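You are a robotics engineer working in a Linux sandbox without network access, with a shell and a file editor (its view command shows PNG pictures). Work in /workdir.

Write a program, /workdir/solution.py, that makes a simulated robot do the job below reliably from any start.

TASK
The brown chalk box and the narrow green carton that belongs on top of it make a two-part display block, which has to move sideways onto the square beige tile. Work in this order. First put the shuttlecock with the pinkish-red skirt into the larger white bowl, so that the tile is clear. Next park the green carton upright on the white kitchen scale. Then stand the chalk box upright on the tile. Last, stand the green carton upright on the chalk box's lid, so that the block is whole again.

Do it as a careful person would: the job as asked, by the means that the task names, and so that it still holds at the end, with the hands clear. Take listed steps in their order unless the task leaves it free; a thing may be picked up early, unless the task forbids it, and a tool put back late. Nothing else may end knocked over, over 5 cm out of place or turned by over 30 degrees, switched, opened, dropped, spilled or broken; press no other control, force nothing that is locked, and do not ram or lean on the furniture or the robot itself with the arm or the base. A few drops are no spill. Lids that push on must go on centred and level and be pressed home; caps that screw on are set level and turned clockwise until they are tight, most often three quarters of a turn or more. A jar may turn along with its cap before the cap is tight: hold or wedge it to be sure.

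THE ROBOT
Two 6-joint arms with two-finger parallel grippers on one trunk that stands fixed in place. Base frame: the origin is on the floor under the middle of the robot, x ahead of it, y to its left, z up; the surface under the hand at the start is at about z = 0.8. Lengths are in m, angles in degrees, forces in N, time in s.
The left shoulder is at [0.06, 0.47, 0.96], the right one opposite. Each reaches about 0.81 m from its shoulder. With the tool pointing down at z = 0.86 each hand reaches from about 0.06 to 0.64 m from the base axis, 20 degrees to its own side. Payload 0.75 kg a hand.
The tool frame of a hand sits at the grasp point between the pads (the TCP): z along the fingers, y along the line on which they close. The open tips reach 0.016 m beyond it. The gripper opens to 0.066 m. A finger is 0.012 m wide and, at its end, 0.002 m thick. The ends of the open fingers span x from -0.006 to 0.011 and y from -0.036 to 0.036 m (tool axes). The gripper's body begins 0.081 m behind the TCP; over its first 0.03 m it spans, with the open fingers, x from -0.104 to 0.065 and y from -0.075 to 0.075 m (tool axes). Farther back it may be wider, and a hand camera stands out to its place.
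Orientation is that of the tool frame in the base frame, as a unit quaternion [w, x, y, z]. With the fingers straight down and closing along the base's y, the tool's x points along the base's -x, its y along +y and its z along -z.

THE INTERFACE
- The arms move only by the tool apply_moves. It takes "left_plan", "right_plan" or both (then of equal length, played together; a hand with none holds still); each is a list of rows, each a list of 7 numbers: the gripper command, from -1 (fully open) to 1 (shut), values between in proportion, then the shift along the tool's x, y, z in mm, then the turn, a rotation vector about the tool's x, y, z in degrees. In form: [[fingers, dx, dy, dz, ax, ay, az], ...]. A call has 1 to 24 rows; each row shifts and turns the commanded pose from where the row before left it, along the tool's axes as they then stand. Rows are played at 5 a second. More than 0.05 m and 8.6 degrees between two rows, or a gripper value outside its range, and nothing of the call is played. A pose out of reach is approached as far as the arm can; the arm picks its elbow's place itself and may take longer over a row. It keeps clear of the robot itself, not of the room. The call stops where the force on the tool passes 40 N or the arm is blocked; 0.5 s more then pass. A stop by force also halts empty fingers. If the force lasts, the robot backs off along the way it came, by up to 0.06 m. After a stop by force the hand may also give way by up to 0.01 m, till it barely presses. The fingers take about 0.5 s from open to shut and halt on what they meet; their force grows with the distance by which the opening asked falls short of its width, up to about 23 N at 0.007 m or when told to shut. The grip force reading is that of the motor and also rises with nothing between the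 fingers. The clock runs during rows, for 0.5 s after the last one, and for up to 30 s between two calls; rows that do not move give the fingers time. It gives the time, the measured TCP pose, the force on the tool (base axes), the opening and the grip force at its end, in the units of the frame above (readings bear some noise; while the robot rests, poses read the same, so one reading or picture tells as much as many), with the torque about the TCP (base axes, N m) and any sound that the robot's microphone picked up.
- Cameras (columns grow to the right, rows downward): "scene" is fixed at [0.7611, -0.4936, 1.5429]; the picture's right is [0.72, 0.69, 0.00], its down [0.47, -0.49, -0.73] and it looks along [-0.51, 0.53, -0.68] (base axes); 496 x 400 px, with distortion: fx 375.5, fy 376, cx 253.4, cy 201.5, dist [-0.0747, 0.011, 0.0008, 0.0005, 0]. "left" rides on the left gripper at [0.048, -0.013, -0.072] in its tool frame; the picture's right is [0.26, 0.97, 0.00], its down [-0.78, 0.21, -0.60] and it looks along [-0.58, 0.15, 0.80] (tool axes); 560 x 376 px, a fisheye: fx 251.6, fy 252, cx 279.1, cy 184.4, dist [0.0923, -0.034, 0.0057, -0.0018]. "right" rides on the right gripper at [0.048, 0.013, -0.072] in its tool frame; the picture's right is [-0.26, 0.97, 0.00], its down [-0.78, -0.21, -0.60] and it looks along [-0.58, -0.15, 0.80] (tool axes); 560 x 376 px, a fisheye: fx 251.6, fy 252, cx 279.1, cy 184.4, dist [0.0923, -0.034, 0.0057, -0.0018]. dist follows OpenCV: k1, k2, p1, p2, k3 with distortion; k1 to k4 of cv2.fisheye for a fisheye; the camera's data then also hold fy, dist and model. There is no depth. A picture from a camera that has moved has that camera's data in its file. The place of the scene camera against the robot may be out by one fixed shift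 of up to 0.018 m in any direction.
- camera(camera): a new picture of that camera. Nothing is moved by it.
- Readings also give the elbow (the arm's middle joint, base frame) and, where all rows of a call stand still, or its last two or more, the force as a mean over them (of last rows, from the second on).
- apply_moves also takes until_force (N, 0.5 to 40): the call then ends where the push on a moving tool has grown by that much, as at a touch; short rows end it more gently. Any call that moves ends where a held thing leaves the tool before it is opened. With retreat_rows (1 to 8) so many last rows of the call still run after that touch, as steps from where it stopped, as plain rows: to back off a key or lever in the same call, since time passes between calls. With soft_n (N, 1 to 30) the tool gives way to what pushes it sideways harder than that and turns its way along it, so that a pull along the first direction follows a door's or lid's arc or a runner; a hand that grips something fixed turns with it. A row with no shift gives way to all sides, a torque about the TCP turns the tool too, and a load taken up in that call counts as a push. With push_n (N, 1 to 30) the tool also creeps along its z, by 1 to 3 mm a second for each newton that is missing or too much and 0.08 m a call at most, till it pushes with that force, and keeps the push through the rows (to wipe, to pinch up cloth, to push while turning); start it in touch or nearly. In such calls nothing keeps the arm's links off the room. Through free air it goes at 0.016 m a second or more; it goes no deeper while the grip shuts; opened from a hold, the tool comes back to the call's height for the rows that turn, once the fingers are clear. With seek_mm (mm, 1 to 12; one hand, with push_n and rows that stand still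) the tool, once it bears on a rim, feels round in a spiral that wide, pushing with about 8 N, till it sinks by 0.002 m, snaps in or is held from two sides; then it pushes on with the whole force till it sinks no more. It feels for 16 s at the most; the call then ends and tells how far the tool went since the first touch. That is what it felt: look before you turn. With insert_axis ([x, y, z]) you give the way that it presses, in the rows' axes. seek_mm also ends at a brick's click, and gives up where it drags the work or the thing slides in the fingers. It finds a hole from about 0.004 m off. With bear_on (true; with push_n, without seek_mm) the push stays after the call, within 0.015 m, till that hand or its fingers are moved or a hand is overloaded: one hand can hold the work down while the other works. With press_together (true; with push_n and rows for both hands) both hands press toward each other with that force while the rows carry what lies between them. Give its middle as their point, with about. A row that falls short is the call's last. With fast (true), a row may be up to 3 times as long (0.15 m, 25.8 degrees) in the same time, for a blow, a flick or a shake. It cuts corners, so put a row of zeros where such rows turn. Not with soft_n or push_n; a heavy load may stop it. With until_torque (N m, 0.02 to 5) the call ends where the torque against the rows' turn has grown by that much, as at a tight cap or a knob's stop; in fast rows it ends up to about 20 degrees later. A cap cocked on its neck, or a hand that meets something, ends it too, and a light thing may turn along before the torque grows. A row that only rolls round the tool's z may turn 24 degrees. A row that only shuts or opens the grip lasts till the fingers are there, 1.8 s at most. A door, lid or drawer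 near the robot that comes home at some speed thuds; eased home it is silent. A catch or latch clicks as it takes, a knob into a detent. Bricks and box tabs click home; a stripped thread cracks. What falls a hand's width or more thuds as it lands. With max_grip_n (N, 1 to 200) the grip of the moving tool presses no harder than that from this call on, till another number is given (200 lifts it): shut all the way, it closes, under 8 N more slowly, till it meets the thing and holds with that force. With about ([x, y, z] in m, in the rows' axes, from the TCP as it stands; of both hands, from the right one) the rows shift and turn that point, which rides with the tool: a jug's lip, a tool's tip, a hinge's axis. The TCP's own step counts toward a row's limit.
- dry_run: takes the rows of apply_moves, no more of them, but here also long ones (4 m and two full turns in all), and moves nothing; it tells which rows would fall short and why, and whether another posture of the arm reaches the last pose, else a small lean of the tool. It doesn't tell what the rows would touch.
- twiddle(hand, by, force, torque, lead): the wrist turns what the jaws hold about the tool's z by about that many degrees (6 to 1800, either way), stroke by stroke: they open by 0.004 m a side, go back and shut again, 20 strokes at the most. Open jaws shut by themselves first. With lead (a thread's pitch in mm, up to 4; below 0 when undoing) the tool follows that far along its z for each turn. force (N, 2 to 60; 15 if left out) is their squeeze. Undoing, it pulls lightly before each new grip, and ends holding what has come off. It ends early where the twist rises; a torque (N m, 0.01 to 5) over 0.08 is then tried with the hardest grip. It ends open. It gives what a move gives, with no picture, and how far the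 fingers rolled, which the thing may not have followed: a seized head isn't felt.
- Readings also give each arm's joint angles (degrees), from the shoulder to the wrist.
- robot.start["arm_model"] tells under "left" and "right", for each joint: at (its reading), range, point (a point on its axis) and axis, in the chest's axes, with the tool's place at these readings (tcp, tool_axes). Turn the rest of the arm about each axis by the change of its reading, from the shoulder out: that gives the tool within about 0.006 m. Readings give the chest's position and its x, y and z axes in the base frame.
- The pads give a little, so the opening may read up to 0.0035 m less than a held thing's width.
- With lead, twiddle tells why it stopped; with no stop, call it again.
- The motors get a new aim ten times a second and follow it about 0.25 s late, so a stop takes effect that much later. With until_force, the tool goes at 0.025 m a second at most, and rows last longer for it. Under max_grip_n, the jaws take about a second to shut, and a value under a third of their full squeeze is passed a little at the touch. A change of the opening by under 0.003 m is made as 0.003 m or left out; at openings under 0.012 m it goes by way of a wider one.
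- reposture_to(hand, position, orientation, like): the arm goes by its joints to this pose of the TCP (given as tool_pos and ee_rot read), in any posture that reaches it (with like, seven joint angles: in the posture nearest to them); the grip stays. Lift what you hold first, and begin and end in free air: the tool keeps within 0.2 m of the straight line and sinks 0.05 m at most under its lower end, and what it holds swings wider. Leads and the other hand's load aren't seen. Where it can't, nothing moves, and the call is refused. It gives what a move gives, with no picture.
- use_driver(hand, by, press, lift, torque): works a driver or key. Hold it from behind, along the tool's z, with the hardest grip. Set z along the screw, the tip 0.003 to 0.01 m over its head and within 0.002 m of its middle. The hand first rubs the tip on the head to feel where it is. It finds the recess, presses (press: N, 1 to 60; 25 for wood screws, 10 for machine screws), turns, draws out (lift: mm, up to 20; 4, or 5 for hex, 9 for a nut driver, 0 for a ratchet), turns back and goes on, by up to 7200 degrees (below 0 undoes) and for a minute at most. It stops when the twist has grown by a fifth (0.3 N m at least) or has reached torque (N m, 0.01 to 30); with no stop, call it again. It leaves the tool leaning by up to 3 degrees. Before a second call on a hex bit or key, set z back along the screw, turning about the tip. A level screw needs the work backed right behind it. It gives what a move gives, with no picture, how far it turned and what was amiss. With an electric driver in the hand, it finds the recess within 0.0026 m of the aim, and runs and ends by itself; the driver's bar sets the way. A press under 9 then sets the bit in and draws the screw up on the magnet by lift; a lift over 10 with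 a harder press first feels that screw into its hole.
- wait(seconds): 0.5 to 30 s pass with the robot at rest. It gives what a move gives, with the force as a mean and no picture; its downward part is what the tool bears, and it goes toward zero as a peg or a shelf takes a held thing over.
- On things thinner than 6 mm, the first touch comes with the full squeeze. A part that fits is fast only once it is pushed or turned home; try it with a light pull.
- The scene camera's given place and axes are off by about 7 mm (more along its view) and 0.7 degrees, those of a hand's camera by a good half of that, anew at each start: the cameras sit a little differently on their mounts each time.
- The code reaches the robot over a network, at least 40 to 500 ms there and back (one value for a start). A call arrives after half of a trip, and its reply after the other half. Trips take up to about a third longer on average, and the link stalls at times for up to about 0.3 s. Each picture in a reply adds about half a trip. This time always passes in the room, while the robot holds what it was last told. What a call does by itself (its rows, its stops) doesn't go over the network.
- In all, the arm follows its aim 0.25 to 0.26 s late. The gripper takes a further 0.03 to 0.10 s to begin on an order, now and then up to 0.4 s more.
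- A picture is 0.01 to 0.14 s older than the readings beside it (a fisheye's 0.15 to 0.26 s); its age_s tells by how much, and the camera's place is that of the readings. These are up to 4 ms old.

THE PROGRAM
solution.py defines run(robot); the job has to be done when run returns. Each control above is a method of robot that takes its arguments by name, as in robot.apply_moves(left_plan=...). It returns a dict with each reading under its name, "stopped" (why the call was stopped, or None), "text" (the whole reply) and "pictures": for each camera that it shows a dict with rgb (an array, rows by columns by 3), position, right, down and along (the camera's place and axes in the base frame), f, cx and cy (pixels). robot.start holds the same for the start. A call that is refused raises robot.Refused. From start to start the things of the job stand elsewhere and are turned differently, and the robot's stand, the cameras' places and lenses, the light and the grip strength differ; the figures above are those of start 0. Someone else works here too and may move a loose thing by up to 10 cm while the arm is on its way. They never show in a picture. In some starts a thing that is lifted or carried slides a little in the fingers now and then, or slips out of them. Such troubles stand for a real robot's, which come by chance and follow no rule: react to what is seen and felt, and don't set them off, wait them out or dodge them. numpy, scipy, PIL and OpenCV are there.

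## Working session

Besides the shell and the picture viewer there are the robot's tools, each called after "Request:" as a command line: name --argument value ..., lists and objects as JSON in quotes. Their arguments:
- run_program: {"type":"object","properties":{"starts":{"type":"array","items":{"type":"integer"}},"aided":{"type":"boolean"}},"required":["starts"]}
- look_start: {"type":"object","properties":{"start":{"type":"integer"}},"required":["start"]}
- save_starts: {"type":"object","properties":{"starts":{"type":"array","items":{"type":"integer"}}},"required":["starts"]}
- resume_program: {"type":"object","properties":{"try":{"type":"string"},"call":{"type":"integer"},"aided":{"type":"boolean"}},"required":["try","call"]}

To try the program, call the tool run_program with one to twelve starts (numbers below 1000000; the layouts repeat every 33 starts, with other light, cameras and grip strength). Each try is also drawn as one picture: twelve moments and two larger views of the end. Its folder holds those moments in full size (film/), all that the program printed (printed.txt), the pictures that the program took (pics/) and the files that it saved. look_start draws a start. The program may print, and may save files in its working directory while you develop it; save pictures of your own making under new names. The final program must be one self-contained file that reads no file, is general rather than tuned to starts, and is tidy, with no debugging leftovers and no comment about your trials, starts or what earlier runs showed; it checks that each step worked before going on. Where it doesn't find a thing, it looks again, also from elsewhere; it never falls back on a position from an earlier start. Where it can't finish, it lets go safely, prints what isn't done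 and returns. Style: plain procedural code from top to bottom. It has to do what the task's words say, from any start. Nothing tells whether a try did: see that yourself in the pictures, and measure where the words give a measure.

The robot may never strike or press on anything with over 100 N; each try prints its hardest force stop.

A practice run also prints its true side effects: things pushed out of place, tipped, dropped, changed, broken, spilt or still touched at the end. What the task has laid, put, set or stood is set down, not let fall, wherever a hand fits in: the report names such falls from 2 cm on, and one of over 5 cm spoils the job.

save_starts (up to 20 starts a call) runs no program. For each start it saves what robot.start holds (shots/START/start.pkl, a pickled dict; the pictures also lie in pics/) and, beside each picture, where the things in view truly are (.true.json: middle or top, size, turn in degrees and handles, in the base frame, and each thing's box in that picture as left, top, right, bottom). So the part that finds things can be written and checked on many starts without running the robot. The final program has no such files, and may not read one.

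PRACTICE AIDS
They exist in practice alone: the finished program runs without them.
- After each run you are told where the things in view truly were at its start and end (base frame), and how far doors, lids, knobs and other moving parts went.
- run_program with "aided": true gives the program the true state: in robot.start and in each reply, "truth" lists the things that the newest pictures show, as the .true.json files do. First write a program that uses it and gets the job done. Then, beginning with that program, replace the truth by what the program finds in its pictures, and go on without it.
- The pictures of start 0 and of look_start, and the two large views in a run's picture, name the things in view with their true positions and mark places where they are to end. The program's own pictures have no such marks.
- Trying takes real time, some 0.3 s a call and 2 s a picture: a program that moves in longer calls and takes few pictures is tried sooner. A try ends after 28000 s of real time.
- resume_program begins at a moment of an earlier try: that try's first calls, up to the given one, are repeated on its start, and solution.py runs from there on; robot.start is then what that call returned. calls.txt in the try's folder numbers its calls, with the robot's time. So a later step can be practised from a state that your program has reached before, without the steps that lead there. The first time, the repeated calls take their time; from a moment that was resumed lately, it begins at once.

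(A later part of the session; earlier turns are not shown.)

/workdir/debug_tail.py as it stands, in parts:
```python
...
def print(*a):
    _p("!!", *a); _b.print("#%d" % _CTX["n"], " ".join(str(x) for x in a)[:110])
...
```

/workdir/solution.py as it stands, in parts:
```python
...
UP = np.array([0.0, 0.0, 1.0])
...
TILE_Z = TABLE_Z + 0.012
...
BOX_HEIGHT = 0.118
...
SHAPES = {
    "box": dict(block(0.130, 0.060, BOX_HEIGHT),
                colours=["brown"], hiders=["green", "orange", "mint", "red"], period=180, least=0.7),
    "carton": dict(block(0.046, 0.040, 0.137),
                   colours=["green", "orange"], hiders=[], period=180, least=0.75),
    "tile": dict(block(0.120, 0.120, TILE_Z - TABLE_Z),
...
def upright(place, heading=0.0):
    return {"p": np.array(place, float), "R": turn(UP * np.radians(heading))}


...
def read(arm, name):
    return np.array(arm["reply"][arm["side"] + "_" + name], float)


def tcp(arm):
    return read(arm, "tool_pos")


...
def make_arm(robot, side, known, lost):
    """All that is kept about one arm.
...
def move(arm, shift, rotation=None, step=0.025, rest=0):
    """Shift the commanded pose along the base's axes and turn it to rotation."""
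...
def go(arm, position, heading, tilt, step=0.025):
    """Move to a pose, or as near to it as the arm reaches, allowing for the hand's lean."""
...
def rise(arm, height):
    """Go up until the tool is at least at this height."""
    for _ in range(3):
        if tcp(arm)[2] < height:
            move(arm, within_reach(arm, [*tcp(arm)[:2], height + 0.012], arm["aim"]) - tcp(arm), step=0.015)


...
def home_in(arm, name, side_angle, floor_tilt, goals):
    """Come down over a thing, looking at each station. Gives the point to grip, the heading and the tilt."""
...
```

View /workdir/m221a.png

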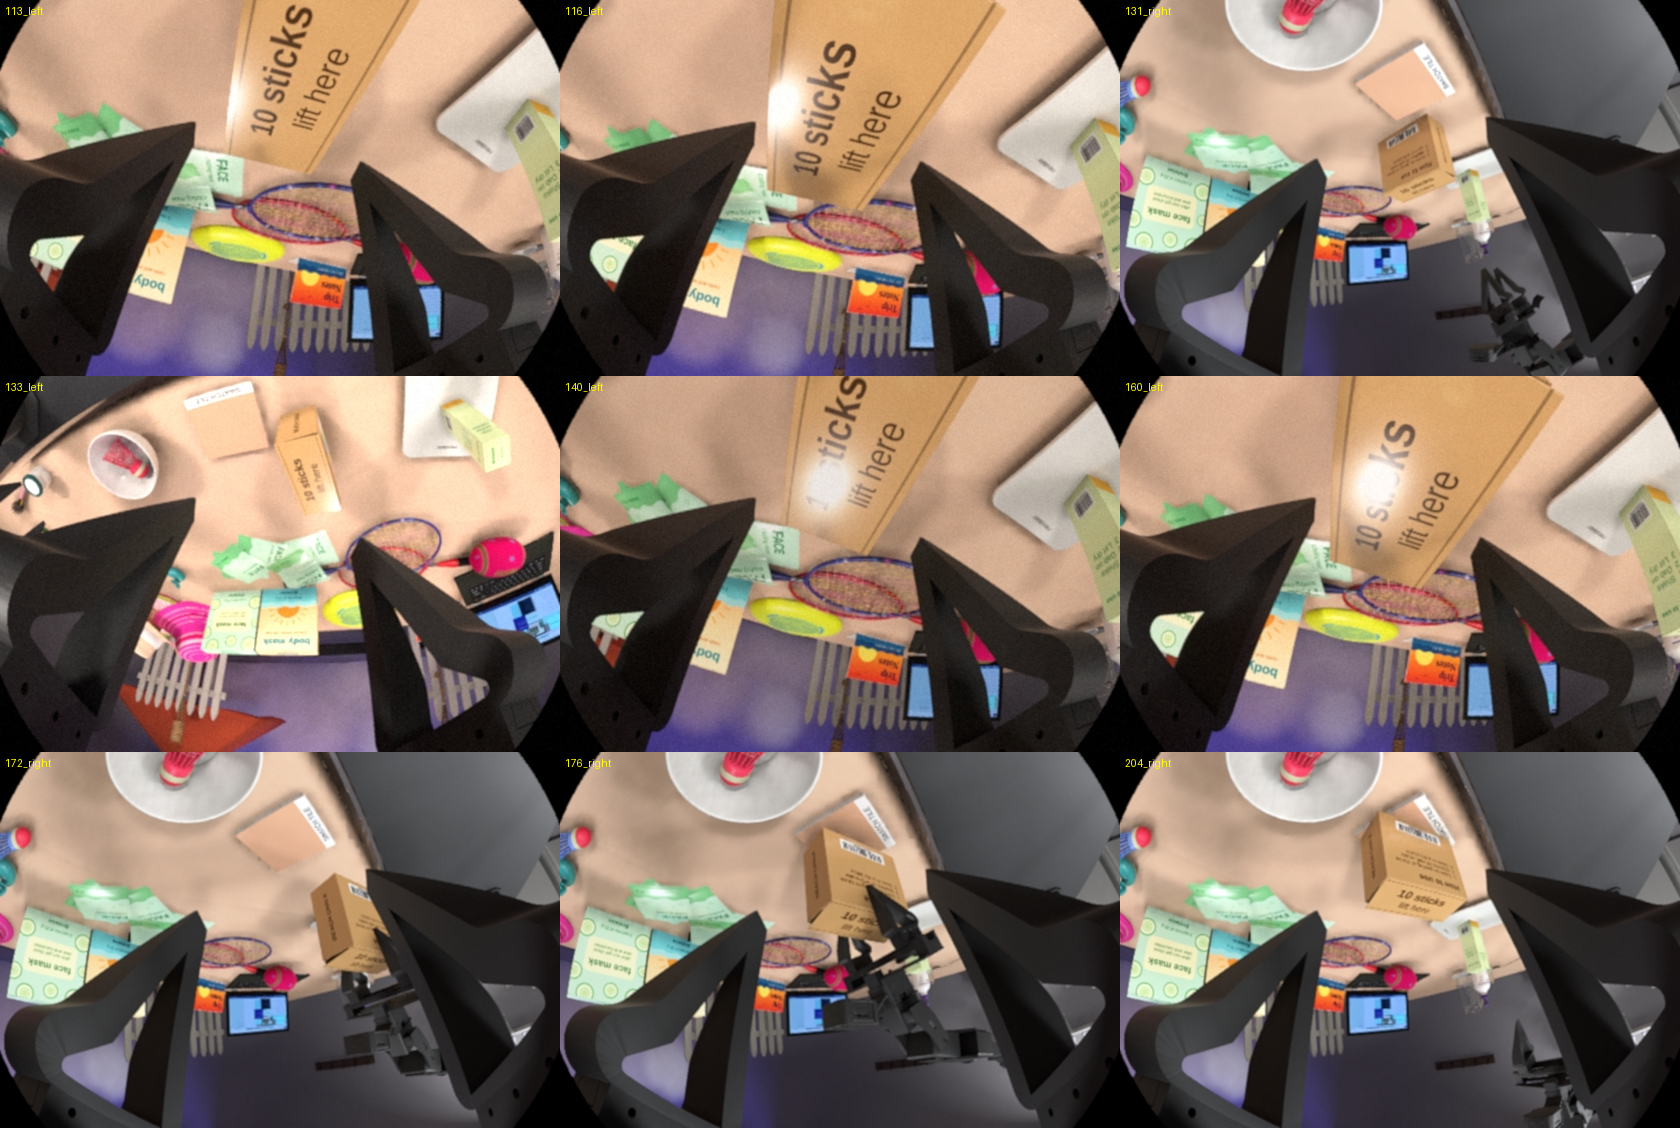

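```bash
cd /workdir && python3 -c "
from PIL import Image, ImageDraw
names=[('104_right',(230,90,370,230)),('131_right',(230,90,370,230)),('133_left',(240,15,380,155)),('176_right',(220,60,360,200)),('204_right',(220,40,360,180)),('246_right',(220,50,420,250))]
im=Image.new('RGB',(560*3,560*2))
for i,(n,b) in enumerate(names):
    p=Image.open(f'runs/026_start221/pics/{n}.png').convert('RGB').crop(b).resize((560,560),Image.BICUBIC)
    ImageDraw.Draw(p).text((5,5),n,fill=(255,255,0))
    im.paste(p,(560*(i%3),560*(i//3)))
im.save('m221b.png')
"; cut -c1-200 runs/026_start221/calls.txt | sed -n 150,210p | tr '\n' ';'; echo; cat probe.py; cat build.sh
```

```text
150 249.4 s apply_moves;151 250.4 s apply_moves;152 251.4 s apply_moves;153 252.5 s apply_moves;154 253.5 s apply_moves;155 254.6 s apply_moves;156 255.7 s apply_moves;157 256.8 s apply_moves;158 257.8 s apply_moves;159 258.8 s apply_moves;160 259.8 s apply_moves;161 260.8 s apply_moves;162 261.9 s apply_moves;163 262.9 s apply_moves;164 264.0 s apply_moves;165 265.1 s apply_moves;166 266.7 s apply_moves;167 269.4 s apply_moves;168 273.6 s apply_moves;169 275.6 s apply_moves;170 275.9 s camera;171 278.5 s apply_moves;172 278.8 s camera;173 283.8 s apply_moves;174 284.1 s camera;175 286.6 s apply_moves;176 287.0 s camera;177 289.1 s apply_moves;178 289.5 s camera;179 291.8 s apply_moves;180 293.1 s apply_moves;181 294.3 s apply_moves;182 296.4 s apply_moves;183 298.8 s apply_moves;184 300.4 s apply_moves;185 303.5 s apply_moves;186 307.5 s apply_moves;187 307.8 s camera;188 313.1 s apply_moves;189 313.5 s camera;190 316.6 s apply_moves;191 317.7 s apply_moves;192 318.7 s apply_moves;193 319.7 s apply_moves;194 320.8 s apply_moves;195 321.8 s apply_moves;196 322.9 s apply_moves;197 323.9 s apply_moves;198 324.9 s apply_moves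;199 326.0 s apply_moves;200 327.0 s apply_moves;201 328.0 s apply_moves;202 329.1 s apply_moves;203 330.1 s apply_moves;204 331.3 s apply_moves;205 333.4 s apply_moves;206 336.3 s apply_moves;207 337.7 s apply_moves;208 340.1 s apply_moves;209 340.5 s camera;
def show(r):
    b=[t for t in r.get("truth") or [] if t["name"]=="chalk box"]
    print(r.get("left_tool_pos"), r.get("left_finger_gap"), r.get("left_grasp_force"), r.get("left_wrist_force"), [(t["centre"],t["tilt"]) for t in b])
def run(robot):
    show(robot.start)
    show(robot.camera(camera="scene"))
    for _ in range(2):
        show(robot.wait(seconds=2)); show(robot.camera(camera="scene"))
#!/bin/bash
cd /workdir
cat vision.py job.py > core.py
if [ "$1" = final ]; then cp core.py solution.py; else cat core.py debug_tail.py > solution.py; fi
python3 -c "import solution" && wc -l solution.py
```

View /workdir/m221b.png

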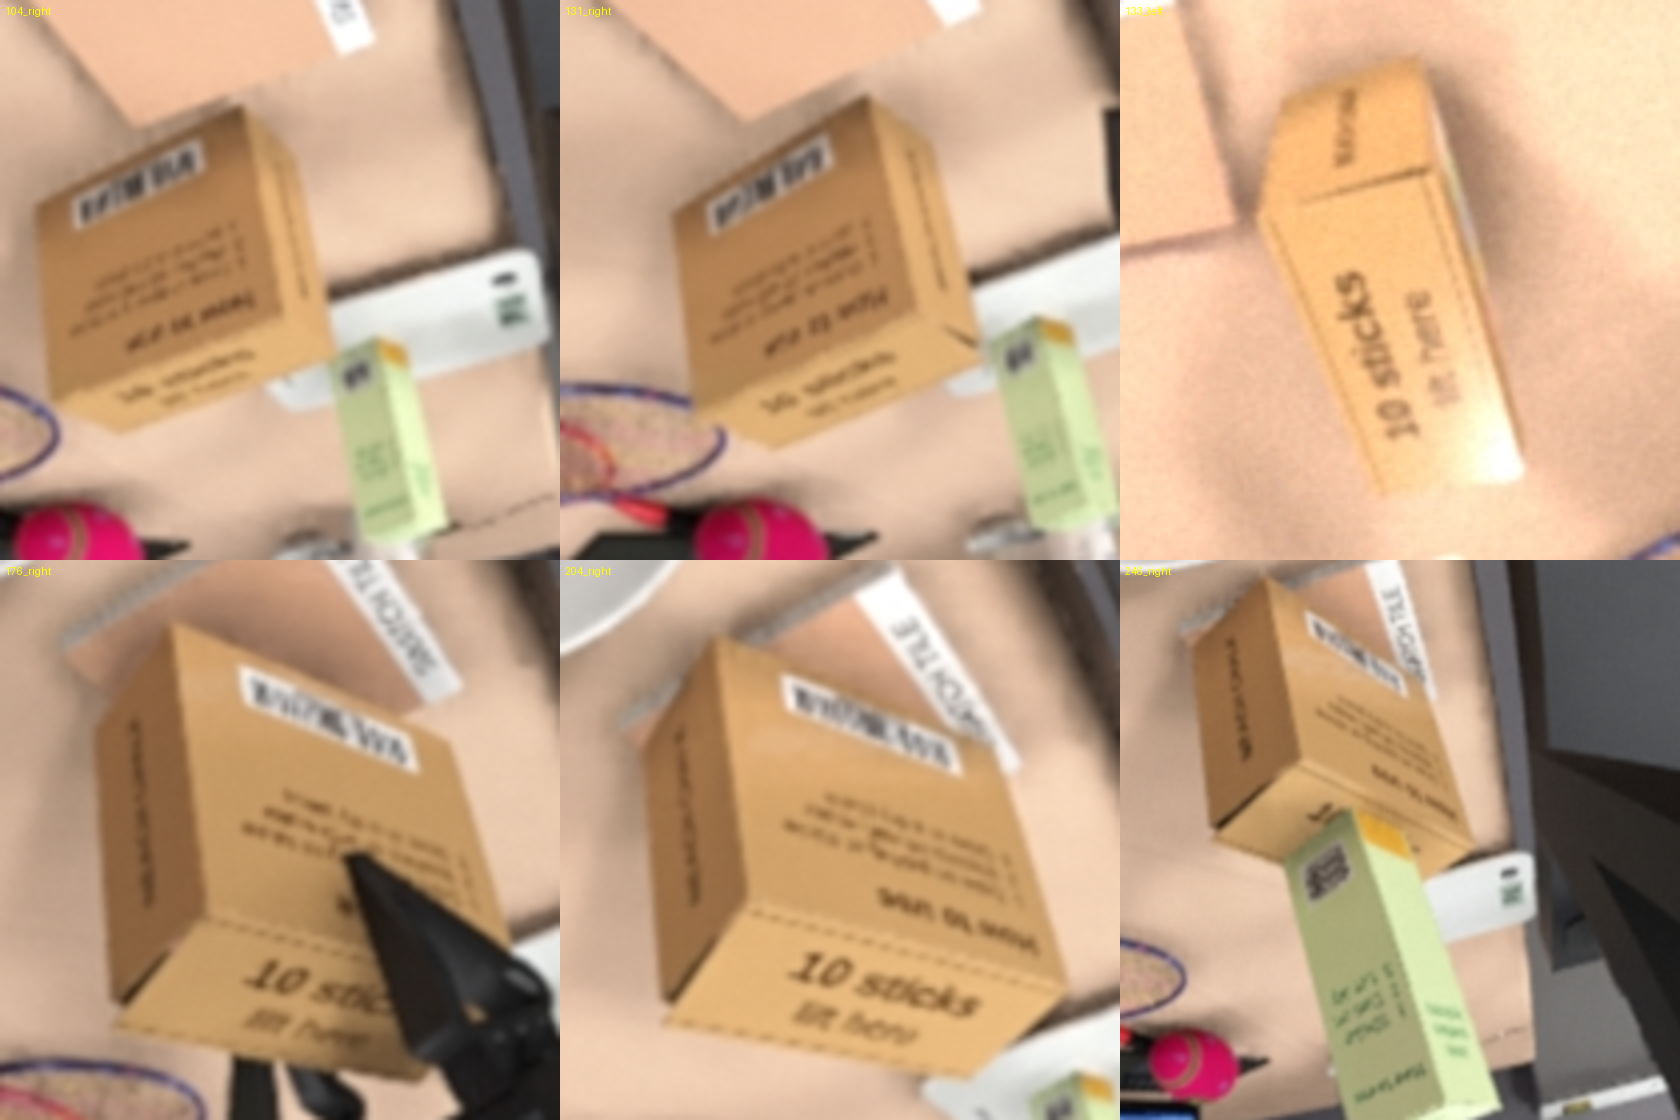

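```bash
cd /workdir && cat > probe2.py <<'EOF'
import numpy as np
from scipy.spatial.transform import Rotation
def show(robot):
    r=robot.camera(camera="right")
    print([(t["name"],t.get("centre"),t.get("tilt")) for t in r.get("truth") or [] if "chalk" in t["name"] or "carton" in t["name"]])
    return r
def mv(robot, r, shift, grip=1):
    R=Rotation.from_quat(np.roll(r["left_ee_rot"],-1)).as_matrix()
    r=robot.apply_moves(left_plan=[[grip,*map(float,1000*np.array(shift)@R),0,0,0]])
    print(r["left_tool_pos"], r["left_wrist_force"], r["left_finger_gap"], r["stopped"], [l for l in r["text"].split("\n") if "sound" in l.lower() or "click" in l.lower()])
    return r
def run(robot):
    r=robot.start
    print(r["left_tool_pos"], r["left_wrist_force"])
    p=show(robot)
    print([t for t in p["truth"] if "chalk" in t["name"]])
    for i in range(14):
        r=mv(robot,r,[0,0,-0.004])
        if i%2: show(robot)
        if r["stopped"] or r["left_wrist_force"][2]>34: break
    show(robot)
    for i in range(4):
        r=mv(robot,r,[0,0,0.004])
    show(robot)
EOF
cp probe2.py solution.py
```

```text
(no output)
```

Request:
resume_program --try "026_start221" --call 202 --aided true

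```text
start 221: the program ran to its end; ended at 353 s after 28 calls; force stops 0; side effects: gel box is still touched; gel box lid is still touched; picture: runs/027_start221/film.png
truly, at the start (base frame, m): pink shuttlecock middle [0.261, -0.062, 0.831], turned -84.0 degrees; mixing bowl middle [0.302, -0.239, 0.834], turned -75.0 degrees; gel carton middle [0.371, 0.092, 0.986], turned -171.0 degrees; kitchen scale pan top [0.318, 0.35, 0.818], turned -90.0 degrees; chalk box middle [0.371, 0.092, 0.858], turned -171.0 degrees; swatch tile middle [0.3, -0.03, 0.806], turned -90.0 degrees; chalk box lid middle [0.371, 0.092, 0.918], turned to -0.0 degrees (shut 0.0, open 170.0); gel carton lid middle [0.371, 0.092, 1.055], turned to -0.0 degrees (shut 0.0, open 170.0); kitchen scale tare button middle [0.214, 0.295, 0.819], slid to -0.0 (shut 0.0, open 0.002); kitchen scale middle [0.3, 0.35, 0.809], turned -90.0 degrees
truly, at the end (base frame, m): pink shuttlecock middle [0.305, -0.239, 0.838], turned -117.0 degrees; mixing bowl middle [0.302, -0.239, 0.834], turned -75.0 degrees; gel carton middle [0.307, -0.038, 1.0], turned -154.0 degrees; kitchen scale pan top [0.318, 0.35, 0.818], turned -90.0 degrees; chalk box middle [0.303, -0.034, 0.87], turned 117.0 degrees; swatch tile middle [0.3, -0.03, 0.806], turned -90.0 degrees; chalk box lid middle [0.304, -0.034, 0.931], turned to 2.6 degrees (shut 0.0, open 170.0); gel carton lid middle [0.305, -0.039, 1.069], turned to -0.0 degrees (shut 0.0, open 170.0); kitchen scale tare button middle [0.214, 0.295, 0.819], slid to -0.0 (shut 0.0, open 0.002); face mask sachet middle [0.662, -0.065, 0.804]; face mask sachet middle [0.67, 0.052, 0.802]; kitchen scale middle [0.3, 0.35, 0.809], turned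 -90.0 degrees; blue shuttlecock middle [0.604, -0.368, 0.821], turned 25.0 degrees; face mask sachet middle [0.698, -0.14, 0.807]; face mask sachet middle [0.7, -0.14, 0.802]
truly, parts that move: chalk box lid turns from 0 (shut) to 170 (open) degrees: -0 at the start, -0 to 17.9 on the way, 2.6 at the end; gel carton lid turns from 0 (shut) to 170 (open) degrees: -0 at the start, -0 to -0 on the way, -0 at the end; kitchen scale tare button slides from 0 (shut) to 2 (open) mm: -0 at the start, -0 to -0 on the way, -0 at the end; after sun lotion pump bottle pump slides from 0 (shut) to 13 (open) mm: -0 at the start, -0 to -0 on the way, -0 at the end
 0.87], 0), ('chalk box lid', [0.303, -0.035, 0.931], None), ('gel carton lid', [0.306, -0.039, 1.069], None)]
[0.3107, -0.0356, 1.0073] [4.9, -11.0, 17.2] 0.0445 None []
[0.3109, -0.0358, 1.0066] [4.4, -10.0, 19.6] 0.0445 None []
[('gel carton', [0.308, -0.039, 1.0], 2), ('chalk box', [0.303, -0.036, 0.87], 0), ('chalk box lid', [0.303, -0.035, 0.931], None), ('gel carton lid', [0.306, -0.04, 1.068], None)]
[0.3111, -0.0364, 1.0045] [3.6, -9.6, 19.9] 0.0447 None []
[0.3108, -0.036, 1.0017] [3.7, -9.8, 18.8] 0.0447 None []
[('gel carton', [0.308, -0.039, 1.0], 2), ('chalk box', [0.303, -0.036, 0.87], 0), ('chalk box lid', [0.303, -0.035, 0.931], None), ('gel carton lid', [0.305, -0.04, 1.068], None)]
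[0.3106, -0.0357, 0.9989] [4.6, -9.8, 20.2] 0.0447 None []
[0.3109, -0.0359, 0.9965] [3.8, -9.0, 19.2] 0.0449 None []
[('gel carton', [0.308, -0.039, 1.0], 2), ('chalk box', [0.303, -0.035, 0.87], 0), ('chalk box lid', [0.303, -0.035, 0.931], None), ('gel carton lid', [0.305, -0.04, 1.068], None)]
[0.3109, -0.0359, 0.9946] [1.9, -4.8, 19.4] 0.0447 None []
[0.3113, -0.0357, 0.9921] [1.0, -5.2, 20.2] 0.0447 None []
[('gel carton', [0.308, -0.039, 1.0], 2), ('chalk box', [0.303, -0.035, 0.87], 0), ('chalk box lid', [0.304, -0.035, 0.931], None), ('gel carton lid', [0.305, -0.04, 1.068], None)]
[0.3109, -0.0357, 0.9895] [1.7, -3.9, 20.4] 0.0447 None []
[0.3111, -0.0357, 0.9869] [1.1, -3.7, 20.3] 0.0447 None []
[('gel carton', [0.308, -0.039, 1.0], 2), ('chalk box', [0.303, -0.035, 0.87], 0), ('chalk box lid', [0.304, -0.035, 0.931], None), ('gel carton lid', [0.305, -0.04, 1.068], None)]
[0.3112, -0.0353, 0.9825] [1.7, -4.9, 21.4] 0.0447 None []
[0.311, -0.0349, 0.9796] [1.7, -4.8, 20.7] 0.0447 None []
[('gel carton', [0.308, -0.039, 1.0], 2), ('chalk box', [0.303, -0.035, 0.87], 0), ('chalk box lid', [0.304, -0.035, 0.931], None), ('gel carton lid', [0.305, -0.039, 1.068], None)]
[('gel carton', [0.308, -0.039, 1.0], 2), ('chalk box', [0.303, -0.035, 0.87], 0), ('chalk box lid', [0.304, -0.035, 0.931], None), ('gel carton lid', [0.305, -0.039, 1.068], None)]
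[0.311, -0.0346, 0.9776] [-5.4, 8.4, 12.0] 0.0445 None []
[0.311, -0.0345, 0.9775] [-5.9, 8.9, 9.9] 0.0445 None []
[0.3109, -0.0342, 0.9777] [-5.1, 6.8, 7.7] 0.0445 None []
[0.3109, -0.034, 0.9782] [-5.6, 7.4, 5.4] 0.0445 None []
[('gel carton', [0.307, -0.038, 1.0], 2), ('chalk box', [0.303, -0.034, 0.87], 0), ('chalk box lid', [0.304, -0.034, 0.931], None), ('gel carton lid', [0.305, -0.039, 1.069], None)]
```

```bash
cd /workdir && cp final_026.py solution.py && md5sum solution.py
```

```text
abda6a367af14da2fae6e273da2b4909  solution.py
```

```bash
cd /workdir && head -12 runs/027_start221/printed.txt | cut -c1-900
```

```text
[0.3112, -0.0335, 1.0099] [4.7, -8.0, 12.4]
[('gel carton', [0.308, -0.037, 1.001], 1), ('chalk box', [0.302, -0.035, 0.87], 0), ('chalk box lid', [0.302, -0.035, 0.931], None), ('gel carton lid', [0.308, -0.037, 1.07], None)]
[{'name': 'chalk box', 'centre': [0.302, -0.035, 0.87], 'size': [0.13, 0.06, 0.117], 'yaw': 117.0, 'tilt': 0, 'foot_top_z': [0.812, 0.929]}, {'name': 'chalk box lid', 'centre': [0.302, -0.035, 0.931], 'handles': [[0.329, -0.022, 0.933]], 'moves': 'turns', 'axis': [0.45, -0.89, 0.0], 'pivot': [0.275, -0.048, 0.93], 'now': 2.6, 'shut_open': [0.0, 170.0]}]
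[0.3106, -0.0347, 1.0081] [4.5, -10.4, 13.9] 0.0445 None []
[0.3107, -0.0353, 1.0075] [3.7, -9.9, 15.1] 0.0445 None []
[('gel carton', [0.307, -0.039, 1.0], 2), ('chalk box', [0.302, -0.035, 0.87], 0), ('chalk box lid', [0.303, -0.035, 0.931], None), ('gel carton lid', [0.306, -0.039, 1.069], None)]
[0.3107, -0.0356, 1.0073] [4.9, -11.0, 17.2] 0.0445 None []
[0.3109, -0.0358, 1.0066] [4.4, -10.0, 19.6] 0.0445 None []
[('gel carton', [0.308, -0.039, 1.0], 2), ('chalk box', [0.303, -0.036, 0.87], 0), ('chalk box lid', [0.303, -0.035, 0.931], None), ('gel carton lid', [0.306, -0.04, 1.068], None)]
[0.3111, -0.0364, 1.0045] [3.6, -9.6, 19.9] 0.0447 None []
[0.3108, -0.036, 1.0017] [3.7, -9.8, 18.8] 0.0447 None []
[('gel carton', [0.308, -0.039, 1.0], 2), ('chalk box', [0.303, -0.036, 0.87], 0), ('chalk box lid', [0.303, -0.035, 0.931], None), ('gel carton lid', [0.305, -0.04, 1.068], None)]
```

```bash
cd /workdir && cat > probe3.py <<'EOF'


def lid(robot):
    r = robot.camera(camera="right")
    t = {t["name"]: t for t in r.get("truth") or []}
    print("   lid", t.get("chalk box lid", {}).get("now"), "box", t.get("chalk box", {}).get("centre"), t.get("chalk box", {}).get("tilt"), [n for n in t if "chalk" in n or "flap" in n])
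    return t


def run(robot):
    known, lost = {}, set(SHAPES)
    robot.start["pictures"]["left"] = robot.camera(camera="left")["pictures"]["left"]
    left = make_arm(robot, "left", known, lost)
    t = lid(robot)
    box = t["chalk box"]
    c = np.array(box["centre"]) * [1, 1, 0] + UP * TILE_Z
    known["box"] = upright(c, box["yaw"])
    point, heading, tilt = home_in(left, "box", 0, 22, [])
    print(point, heading, tilt)
    top = known["box"]["p"] + UP * BOX_HEIGHT
    left["grip"] = -0.35
    move(left, 0 * UP, rest=2)
    print("gap", read(left, "finger_gap"))
    go(left, top + UP * 0.027, heading, tilt)
    for i in range(22):
        move(left, -0.004 * UP)
        print(tcp(left), read(left, "wrist_force"), [l for l in left["reply"]["text"].split("\n") if "sound" in l.lower() or "click" in l.lower()])
        if i % 3 == 2:
            lid(robot)
        if read(left, "wrist_force")[2] > 32:
            break
    lid(robot)
    rise(left, tcp(left)[2] + 0.05)
    lid(robot)
EOF
cat final_026.py probe3.py > solution.py
```

```text
(no output)
```

Request:
resume_program --try "026_start221" --call 172 --aided true

```text
start 221: the program ran to its end; ended at 320 s after 37 calls; force stops 0; side effects: none; picture: runs/028_start221/film.png
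truly, at the start (base frame, m): pink shuttlecock middle [0.261, -0.062, 0.831], turned -84.0 degrees; mixing bowl middle [0.302, -0.239, 0.834], turned -75.0 degrees; gel carton middle [0.371, 0.092, 0.986], turned -171.0 degrees; kitchen scale pan top [0.318, 0.35, 0.818], turned -90.0 degrees; chalk box middle [0.371, 0.092, 0.858], turned -171.0 degrees; swatch tile middle [0.3, -0.03, 0.806], turned -90.0 degrees; chalk box lid middle [0.371, 0.092, 0.918], turned to -0.0 degrees (shut 0.0, open 170.0); gel carton lid middle [0.371, 0.092, 1.055], turned to -0.0 degrees (shut 0.0, open 170.0); kitchen scale tare button middle [0.214, 0.295, 0.819], slid to -0.0 (shut 0.0, open 0.002); kitchen scale middle [0.3, 0.35, 0.809], turned -90.0 degrees
truly, at the end (base frame, m): pink shuttlecock middle [0.305, -0.239, 0.838], turned -117.0 degrees; mixing bowl middle [0.302, -0.239, 0.834], turned -75.0 degrees; gel carton middle [0.325, 0.353, 0.886], turned -158.0 degrees; chalk box middle [0.305, -0.044, 0.87], turned 119.0 degrees; swatch tile middle [0.301, -0.031, 0.806], turned -90.0 degrees; chalk box lid middle [0.305, -0.044, 0.933], turned to 6.6 degrees (shut 0.0, open 170.0); gel carton lid middle [0.325, 0.353, 0.955], turned to -0.0 degrees (shut 0.0, open 170.0); face mask sachet middle [0.662, -0.065, 0.804]; blue shuttlecock middle [0.604, -0.368, 0.821], turned 25.0 degrees; face mask sachet middle [0.67, 0.052, 0.802]; kitchen scale middle [0.3, 0.35, 0.809], turned -90.0 degrees
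truly, parts that move: chalk box lid turns from 0 (shut) to 170 (open) degrees: -0 at the start, -0 to 17.9 on the way, 6.6 at the end; gel carton lid turns from 0 (shut) to 170 (open) degrees: -0 at the start, -0 to -0 on the way, -0 at the end; kitchen scale tare button slides from 0 (shut) to 2 (open) mm: -0 at the start, -0 to -0 on the way, -0 at the end; after sun lotion pump bottle pump slides from 0 (shut) to 13 (open) mm: -0 at the start, -0 to -0 on the way, -0 at the end
   lid 6.8 box [0.301, -0.035, 0.87] 0 ['chalk box', 'chalk box lid']
[ 0.30365644 -0.03413525  0.90802281] -62.24202232298414 22
gap 0.0449
[ 0.3053 -0.0335  0.958 ] [-0.2  2.9  4.5] []
[ 0.3053 -0.0349  0.9561] [ 2.1 -1.9  5.8] []
[ 0.3056 -0.0352  0.9524] [ 2.  -3.5  7.7] []
   lid 6.7 box [0.301, -0.035, 0.87] 0 ['chalk box', 'chalk box lid']
[ 0.3057 -0.0361  0.9516] [ 3.4 -8.5 15. ] []
[ 0.3059 -0.0373  0.9514] [ 2.3 -6.2 16.6] []
[ 0.306  -0.0382  0.9516] [ 1.8 -6.  18.2] []
   lid 4.8 box [0.302, -0.037, 0.87] 0 ['chalk box', 'chalk box lid']
[ 0.3064 -0.039   0.9514] [ 2.  -4.1 18. ] []
[ 0.3066 -0.0399  0.9511] [ 1.7 -5.5 22. ] []
[ 0.3068 -0.0407  0.9511] [ 2.4 -6.5 23.9] []
   lid 4.4 box [0.303, -0.04, 0.87] 0 ['chalk box', 'chalk box lid']
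[ 0.3071 -0.0417  0.9512] [ 2.2 -5.6 26.6] []
[ 0.3076 -0.0428  0.9509] [ 1.8 -5.5 30. ] []
[ 0.3078 -0.044   0.9509] [ 3.2 -7.  31.8] []
   lid 3.9 box [0.304, -0.044, 0.87] 1 ['chalk box', 'chalk box lid']
[ 0.3083 -0.0457  0.9508] [ 3.  -7.5 33.1] []
   lid 3.8 box [0.305, -0.045, 0.87] 1 ['chalk box', 'chalk box lid']
   lid 6.6 box [0.305, -0.044, 0.87] 0 ['chalk box', 'chalk box lid']
```

```bash
cd /workdir && cp final_026.py solution.py && md5sum solution.py; cat runs/028_start221/printed.txt | cut -c1-200
```

```text
abda6a367af14da2fae6e273da2b4909  solution.py
   lid 6.8 box [0.301, -0.035, 0.87] 0 ['chalk box', 'chalk box lid']
[ 0.30365644 -0.03413525  0.90802281] -62.24202232298414 22
gap 0.0449
[ 0.3053 -0.0335  0.958 ] [-0.2  2.9  4.5] []
[ 0.3053 -0.0349  0.9561] [ 2.1 -1.9  5.8] []
[ 0.3056 -0.0352  0.9524] [ 2.  -3.5  7.7] []
   lid 6.7 box [0.301, -0.035, 0.87] 0 ['chalk box', 'chalk box lid']
[ 0.3057 -0.0361  0.9516] [ 3.4 -8.5 15. ] []
[ 0.3059 -0.0373  0.9514] [ 2.3 -6.2 16.6] []
[ 0.306  -0.0382  0.9516] [ 1.8 -6.  18.2] []
   lid 4.8 box [0.302, -0.037, 0.87] 0 ['chalk box', 'chalk box lid']
[ 0.3064 -0.039   0.9514] [ 2.  -4.1 18. ] []
[ 0.3066 -0.0399  0.9511] [ 1.7 -5.5 22. ] []
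[ 0.3068 -0.0407  0.9511] [ 2.4 -6.5 23.9] []
   lid 4.4 box [0.303, -0.04, 0.87] 0 ['chalk box', 'chalk box lid']
[ 0.3071 -0.0417  0.9512] [ 2.2 -5.6 26.6] []
[ 0.3076 -0.0428  0.9509] [ 1.8 -5.5 30. ] []
[ 0.3078 -0.044   0.9509] [ 3.2 -7.  31.8] []
   lid 3.9 box [0.304, -0.044, 0.87] 1 ['chalk box', 'chalk box lid']
[ 0.3083 -0.0457  0.9508] [ 3.  -7.5 33.1] []
   lid 3.8 box [0.305, -0.045, 0.87] 1 ['chalk box', 'chalk box lid']
   lid 6.6 box [0.305, -0.044, 0.87] 0 ['chalk box', 'chalk box lid']
```

```bash
cd /workdir && for d in runs/*/; do g=$(grep -m1 -o "GRIP_FORCE = [0-9]*" $d/solution.py 2>/dev/null); n=$(grep -c "left the tool\|slipped" $d/printed.txt 2>/dev/null); echo "$(basename $d) $g slips=$n"; done | awk '{printf "%s | ", $0} NR%4==0{print ""}' | tail -60; cat slides.py | head -40
```

```text
002_start0  slips=0 | 003_start0  slips=0 | 004_start0  slips=0 | 004_start1  slips=0 | 
005_start1  slips=0 | 006_start0 GRIP_FORCE = 15 slips=0 | 006_start1 GRIP_FORCE = 15 slips=0 | 006_start2 GRIP_FORCE = 15 slips=0 | 
006_start3 GRIP_FORCE = 15 slips=0 | 007_start0 GRIP_FORCE = 15 slips=0 | 007_start1 GRIP_FORCE = 15 slips=0 | 007_start3 GRIP_FORCE = 15 slips=0 | 
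007_start4 GRIP_FORCE = 15 slips=0 | 008_start3 GRIP_FORCE = 15 slips=0 | 008_start5 GRIP_FORCE = 15 slips=0 | 008_start6 GRIP_FORCE = 15 slips=0 | 
008_start7 GRIP_FORCE = 15 slips=0 | 008_start8 GRIP_FORCE = 15 slips=0 | 008_start9 GRIP_FORCE = 15 slips=0 | 009_start10 GRIP_FORCE = 15 slips=0 | 
009_start11 GRIP_FORCE = 15 slips=0 | 009_start12 GRIP_FORCE = 15 slips=0 | 009_start14 GRIP_FORCE = 15 slips=0 | 009_start15 GRIP_FORCE = 15 slips=0 | 
009_start18 GRIP_FORCE = 15 slips=1 | 010_start10 GRIP_FORCE = 15 slips=0 | 010_start12 GRIP_FORCE = 15 slips=0 | 010_start13 GRIP_FORCE = 15 slips=0 | 
010_start14 GRIP_FORCE = 15 slips=0 | 010_start16 GRIP_FORCE = 15 slips=1 | 010_start18 GRIP_FORCE = 15 slips=0 | 011_start12 GRIP_FORCE = 15 slips=0 | 
011_start17 GRIP_FORCE = 15 slips=0 | 011_start19 GRIP_FORCE = 15 slips=0 | 011_start33 GRIP_FORCE = 15 slips=0 | 011_start34 GRIP_FORCE = 15 slips=0 | 
011_start35 GRIP_FORCE = 15 slips=0 | 012_start34 GRIP_FORCE = 15 slips=0 | 012_start36 GRIP_FORCE = 15 slips=0 | 012_start37 GRIP_FORCE = 15 slips=0 | 
012_start38 GRIP_FORCE = 15 slips=0 | 012_start39 GRIP_FORCE = 15 slips=0 | 012_start40 GRIP_FORCE = 15 slips=0 | 013_start41 GRIP_FORCE = 15 slips=0 | 
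013_start42 GRIP_FORCE = 15 slips=0 | 013_start43 GRIP_FORCE = 15 slips=0 | 013_start44 GRIP_FORCE = 15 slips=0 | 014_start2 GRIP_FORCE = 15 slips=0 | 
014_start45 GRIP_FORCE = 15 slips=0 | 014_start46 GRIP_FORCE = 15 slips=0 | 014_start47 GRIP_FORCE = 15 slips=1 | 014_start48 GRIP_FORCE = 15 slips=0 | 
014_start49 GRIP_FORCE = 15 slips=0 | 015_start50 GRIP_FORCE = 15 slips=0 | 015_start51 GRIP_FORCE = 15 slips=0 | 015_start52 GRIP_FORCE = 15 slips=0 | 
015_start66 GRIP_FORCE = 15 slips=0 | 015_start67 GRIP_FORCE = 15 slips=0 | 015_start68 GRIP_FORCE = 15 slips=0 | 015_start69 GRIP_FORCE = 15 slips=0 | 
015_start70 GRIP_FORCE = 15 slips=0 | 015_start71 GRIP_FORCE = 15 slips=0 | 015_start72 GRIP_FORCE = 15 slips=0 | 015_start73 GRIP_FORCE = 15 slips=0 | 
015_start74 GRIP_FORCE = 15 slips=0 | 016_start75 GRIP_FORCE = 15 slips=0 | 016_start76 GRIP_FORCE = 15 slips=0 | 016_start77 GRIP_FORCE = 15 slips=0 | 
016_start78 GRIP_FORCE = 15 slips=0 | 016_start79 GRIP_FORCE = 15 slips=0 | 016_start80 GRIP_FORCE = 15 slips=0 | 017_start81 GRIP_FORCE = 15 slips=0 | 
017_start82 GRIP_FORCE = 15 slips=0 | 017_start83 GRIP_FORCE = 15 slips=0 | 017_start84 GRIP_FORCE = 15 slips=0 | 017_start85 GRIP_FORCE = 15 slips=0 | 
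018_start100 GRIP_FORCE = 15 slips=0 | 018_start104 GRIP_FORCE = 15 slips=0 | 018_start111 GRIP_FORCE = 15 slips=0 | 018_start116 GRIP_FORCE = 15 slips=0 | 
018_start99 GRIP_FORCE = 15 slips=0 | 019_start101 GRIP_FORCE = 15 slips=0 | 019_start102 GRIP_FORCE = 15 slips=0 | 019_start103 GRIP_FORCE = 15 slips=1 | 
019_start105 GRIP_FORCE = 15 slips=0 | 020_start20 GRIP_FORCE = 15 slips=0 | 020_start21 GRIP_FORCE = 15 slips=0 | 020_start22 GRIP_FORCE = 15 slips=0 | 
020_start23 GRIP_FORCE = 15 slips=0 | 020_start24 GRIP_FORCE = 15 slips=0 | 020_start25 GRIP_FORCE = 15 slips=0 | 021_start26 GRIP_FORCE = 15 slips=0 | 
021_start27 GRIP_FORCE = 15 slips=0 | 021_start28 GRIP_FORCE = 15 slips=0 | 021_start29 GRIP_FORCE = 15 slips=0 | 021_start30 GRIP_FORCE = 15 slips=2 | 
021_start31 GRIP_FORCE = 15 slips=0 | 021_start32 GRIP_FORCE = 15 slips=0 | 022_start30  slips=0 | 023_start30  slips=0 | 
024_start57 GRIP_FORCE = 15 slips=0 | 024_start59 GRIP_FORCE = 15 slips=0 | 024_start61 GRIP_FORCE = 15 slips=0 | 024_start62 GRIP_FORCE = 15 slips=0 | 
024_start92 GRIP_FORCE = 15 slips=1 | 024_start94 GRIP_FORCE = 15 slips=1 | 025_start53 GRIP_FORCE = 15 slips=0 | 025_start54 GRIP_FORCE = 15 slips=0 | 
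025_start55 GRIP_FORCE = 15 slips=1 | 025_start56 GRIP_FORCE = 15 slips=0 | 025_start58 GRIP_FORCE = 15 slips=1 | 025_start63 GRIP_FORCE = 15 slips=1 | 
026_start220 GRIP_FORCE = 15 slips=0 | 026_start221 GRIP_FORCE = 15 slips=1 | 026_start222 GRIP_FORCE = 15 slips=0 | 026_start223 GRIP_FORCE = 15 slips=0 | 
026_start224 GRIP_FORCE = 15 slips=0 | 026_start225 GRIP_FORCE = 15 slips=0 | 026_start226 GRIP_FORCE = 15 slips=0 | 026_start227 GRIP_FORCE = 15 slips=0 | 
026_start228 GRIP_FORCE = 15 slips=0 | 026_start229 GRIP_FORCE = 15 slips=0 | 026_start230 GRIP_FORCE = 15 slips=0 | 026_start231 GRIP_FORCE = 15 slips=0 | 
027_start221  slips=0 | 028_start221 GRIP_FORCE = 15 slips=0 | import re,glob,sys
for a in sys.argv[1:]:
  for d in sorted(glob.glob(f'runs/{a}*')):
    try: lines=open(d+'/log.txt').read().split('\n')
    except FileNotFoundError: continue
    out=[]; cur=None; zs={'box':858,'carton':986,'shuttl':831}; pg={'l':66,'r':66}
    for l in lines:
        m=re.match(r' mv (\w) #(\d+) \[.*?\] -> \[(\S+) (\S+) (\S+)\] F .* g([\d.]+) J',l)
        if not m: continue
        s,n,z,g=m[1],int(m[2]),int(m[5]),float(m[6])
        up={k:int(v) for k,v in re.findall(r'\{(\w+) \[\S+ \S+ (\S+)\]',l)}; zs.update(up)
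        if cur is None and pg[s]>64 and 20<g<63 and '[0 0 0]' in l:
            name='shuttl' if s=='r' else 'box' if g>52 else 'carton'; cur=[s,name,z-zs[name],[],g]
        elif cur and s==cur[0]:
            if abs(g-cur[4])>5: out.append(f"{cur[1][:3]}({' '.join(map(str,cur[3][:5]))}{' OUT' if g<cur[4] else ''})"); cur=None
            elif cur[1] in up: cur[3].append(z-zs[cur[1]]-cur[2])
        pg[s]=g
    print(d[5:],' '.join(out))
```

```bash
cd /workdir && cat > probe4.py <<'EOF'
import numpy as np
from scipy.spatial.transform import Rotation
FORCE = 200
def show(robot):
    r=robot.camera(camera="right")
    print("   ", [(t["name"],t.get("centre"),t.get("tilt"),t.get("now")) for t in r.get("truth") or [] if "chalk" in t["name"]])
    return r
def mv(robot, r, shift, n, grip=1):
    R=Rotation.from_quat(np.roll(r["left_ee_rot"],-1)).as_matrix()
    r=robot.apply_moves(left_plan=[[grip,*map(float,1000*np.array(shift)@R/n),0,0,0]]*n, max_grip_n=FORCE)
    print(r["t"], r["left_tool_pos"], r["left_wrist_force"], r["left_finger_gap"], r["left_grasp_force"], r["stopped"])
    return r
def run(robot):
    r=robot.start
    print(r["left_tool_pos"], r["left_wrist_force"], r["left_finger_gap"])
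    show(robot)
    r=mv(robot,r,[0,0,0],3); show(robot)
    for shift,n in [([0,0,.052],4),([0,0,.045],3),([-.05,-.05,0],4),([.05,.05,0],4),([-.05,-.05,0],4),([.05,.05,0],4)]:
        r=mv(robot,r,shift,n); show(robot)
        if r["stopped"]: break
EOF
cp probe4.py solution.py
```

```text
(no output)
```

Request:
resume_program --try "026_start221" --call 96 --aided true

```text
start 221: the program ran to its end; ended at 165 s after 7 calls; force stops 0; side effects: chalk box was let fall 2 cm into its place; picture: runs/029_start221/film.png
truly, at the start (base frame, m): pink shuttlecock middle [0.261, -0.062, 0.831], turned -84.0 degrees; mixing bowl middle [0.302, -0.239, 0.834], turned -75.0 degrees; gel carton middle [0.371, 0.092, 0.986], turned -171.0 degrees; kitchen scale pan top [0.318, 0.35, 0.818], turned -90.0 degrees; chalk box middle [0.371, 0.092, 0.858], turned -171.0 degrees; swatch tile middle [0.3, -0.03, 0.806], turned -90.0 degrees; chalk box lid middle [0.371, 0.092, 0.918], turned to -0.0 degrees (shut 0.0, open 170.0); gel carton lid middle [0.371, 0.092, 1.055], turned to -0.0 degrees (shut 0.0, open 170.0); kitchen scale tare button middle [0.214, 0.295, 0.819], slid to -0.0 (shut 0.0, open 0.002); kitchen scale middle [0.3, 0.35, 0.809], turned -90.0 degrees
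truly, at the end (base frame, m): pink shuttlecock middle [0.305, -0.239, 0.838], turned -117.0 degrees; mixing bowl middle [0.302, -0.239, 0.834], turned -75.0 degrees; gel carton middle [0.325, 0.353, 0.886], turned -158.0 degrees; kitchen scale pan top [0.318, 0.35, 0.818], turned -90.0 degrees; chalk box middle [0.372, 0.091, 0.858], turned -172.0 degrees; swatch tile middle [0.3, -0.03, 0.806], turned -90.0 degrees; chalk box lid middle [0.373, 0.089, 0.929], turned to 20.9 degrees (shut 0.0, open 170.0); gel carton lid middle [0.325, 0.353, 0.955], turned to -0.0 degrees (shut 0.0, open 170.0); kitchen scale tare button middle [0.214, 0.295, 0.819], slid to -0.0 (shut 0.0, open 0.002); kitchen scale middle [0.3, 0.35, 0.809], turned -90.0 degrees; face mask sachet middle [0.67, 0.052, 0.802]; face mask sachet middle [0.662, -0.065, 0.804]; blue badminton racket middle [0.711, 0.184, 0.814], turned 110.0 degrees; face mask sachet middle [0.735, 0.022, 0.814]; face mask sachet middle [0.698, -0.14, 0.807]; face mask sachet middle [0.7, -0.14, 0.802]
truly, parts that move: chalk box lid turns from 0 (shut) to 170 (open) degrees: -0 at the start, -0 to 20.9 on the way, 20.9 at the end; gel carton lid turns from 0 (shut) to 170 (open) degrees: -0 at the start, -0 to -0 on the way, -0 at the end; kitchen scale tare button slides from 0 (shut) to 2 (open) mm: -0 at the start, -0 to -0 on the way, -0 at the end; after sun lotion pump bottle pump slides from 0 (shut) to 13 (open) mm: -0 at the start, -0 to -0 on the way, -0 at the end
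[0.3767, 0.0952, 0.8939] [1.1, -1.8, 6.1] 0.0659
    [('chalk box', [0.371, 0.092, 0.858], 0, None), ('chalk box lid', [0.371, 0.092, 0.918], None, -0.0)]
159.9 [0.3768, 0.0953, 0.8934] [-2.5, 1.2, 4.6] 0.0567 22.6 None
    [('chalk box', [0.371, 0.092, 0.858], 0, None), ('chalk box lid', [0.371, 0.093, 0.919], None, 1.8)]
162.0 [0.3743, 0.0996, 0.9145] [1.0, -0.9, -15.1] 0.0567 23.0 None
    [('chalk box', [0.367, 0.098, 0.88], 3, None), ('chalk box lid', [0.369, 0.096, 0.941], None, 3.5)]
164.7 [0.376, 0.0989, 0.9699] [-2.9, 3.9, -0.8] 0.0 19.0 stopped in row 3 (left hand): the held thing left the tool; the commanded pose is now the measured one
    [('chalk box', [0.372, 0.091, 0.858], 0, None), ('chalk box lid', [0.373, 0.089, 0.929], None, 20.9)]
```

```bash
cd /workdir && cp final_026.py solution.py && md5sum solution.py; cat runs/029_start221/printed.txt | cut -c1-250
```

```text
abda6a367af14da2fae6e273da2b4909  solution.py
[0.3767, 0.0952, 0.8939] [1.1, -1.8, 6.1] 0.0659
    [('chalk box', [0.371, 0.092, 0.858], 0, None), ('chalk box lid', [0.371, 0.092, 0.918], None, -0.0)]
159.9 [0.3768, 0.0953, 0.8934] [-2.5, 1.2, 4.6] 0.0567 22.6 None
    [('chalk box', [0.371, 0.092, 0.858], 0, None), ('chalk box lid', [0.371, 0.093, 0.919], None, 1.8)]
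162.0 [0.3743, 0.0996, 0.9145] [1.0, -0.9, -15.1] 0.0567 23.0 None
    [('chalk box', [0.367, 0.098, 0.88], 3, None), ('chalk box lid', [0.369, 0.096, 0.941], None, 3.5)]
164.7 [0.376, 0.0989, 0.9699] [-2.9, 3.9, -0.8] 0.0 19.0 stopped in row 3 (left hand): the held thing left the tool; the commanded pose is now the measured one
    [('chalk box', [0.372, 0.091, 0.858], 0, None), ('chalk box lid', [0.373, 0.089, 0.929], None, 20.9)]
```

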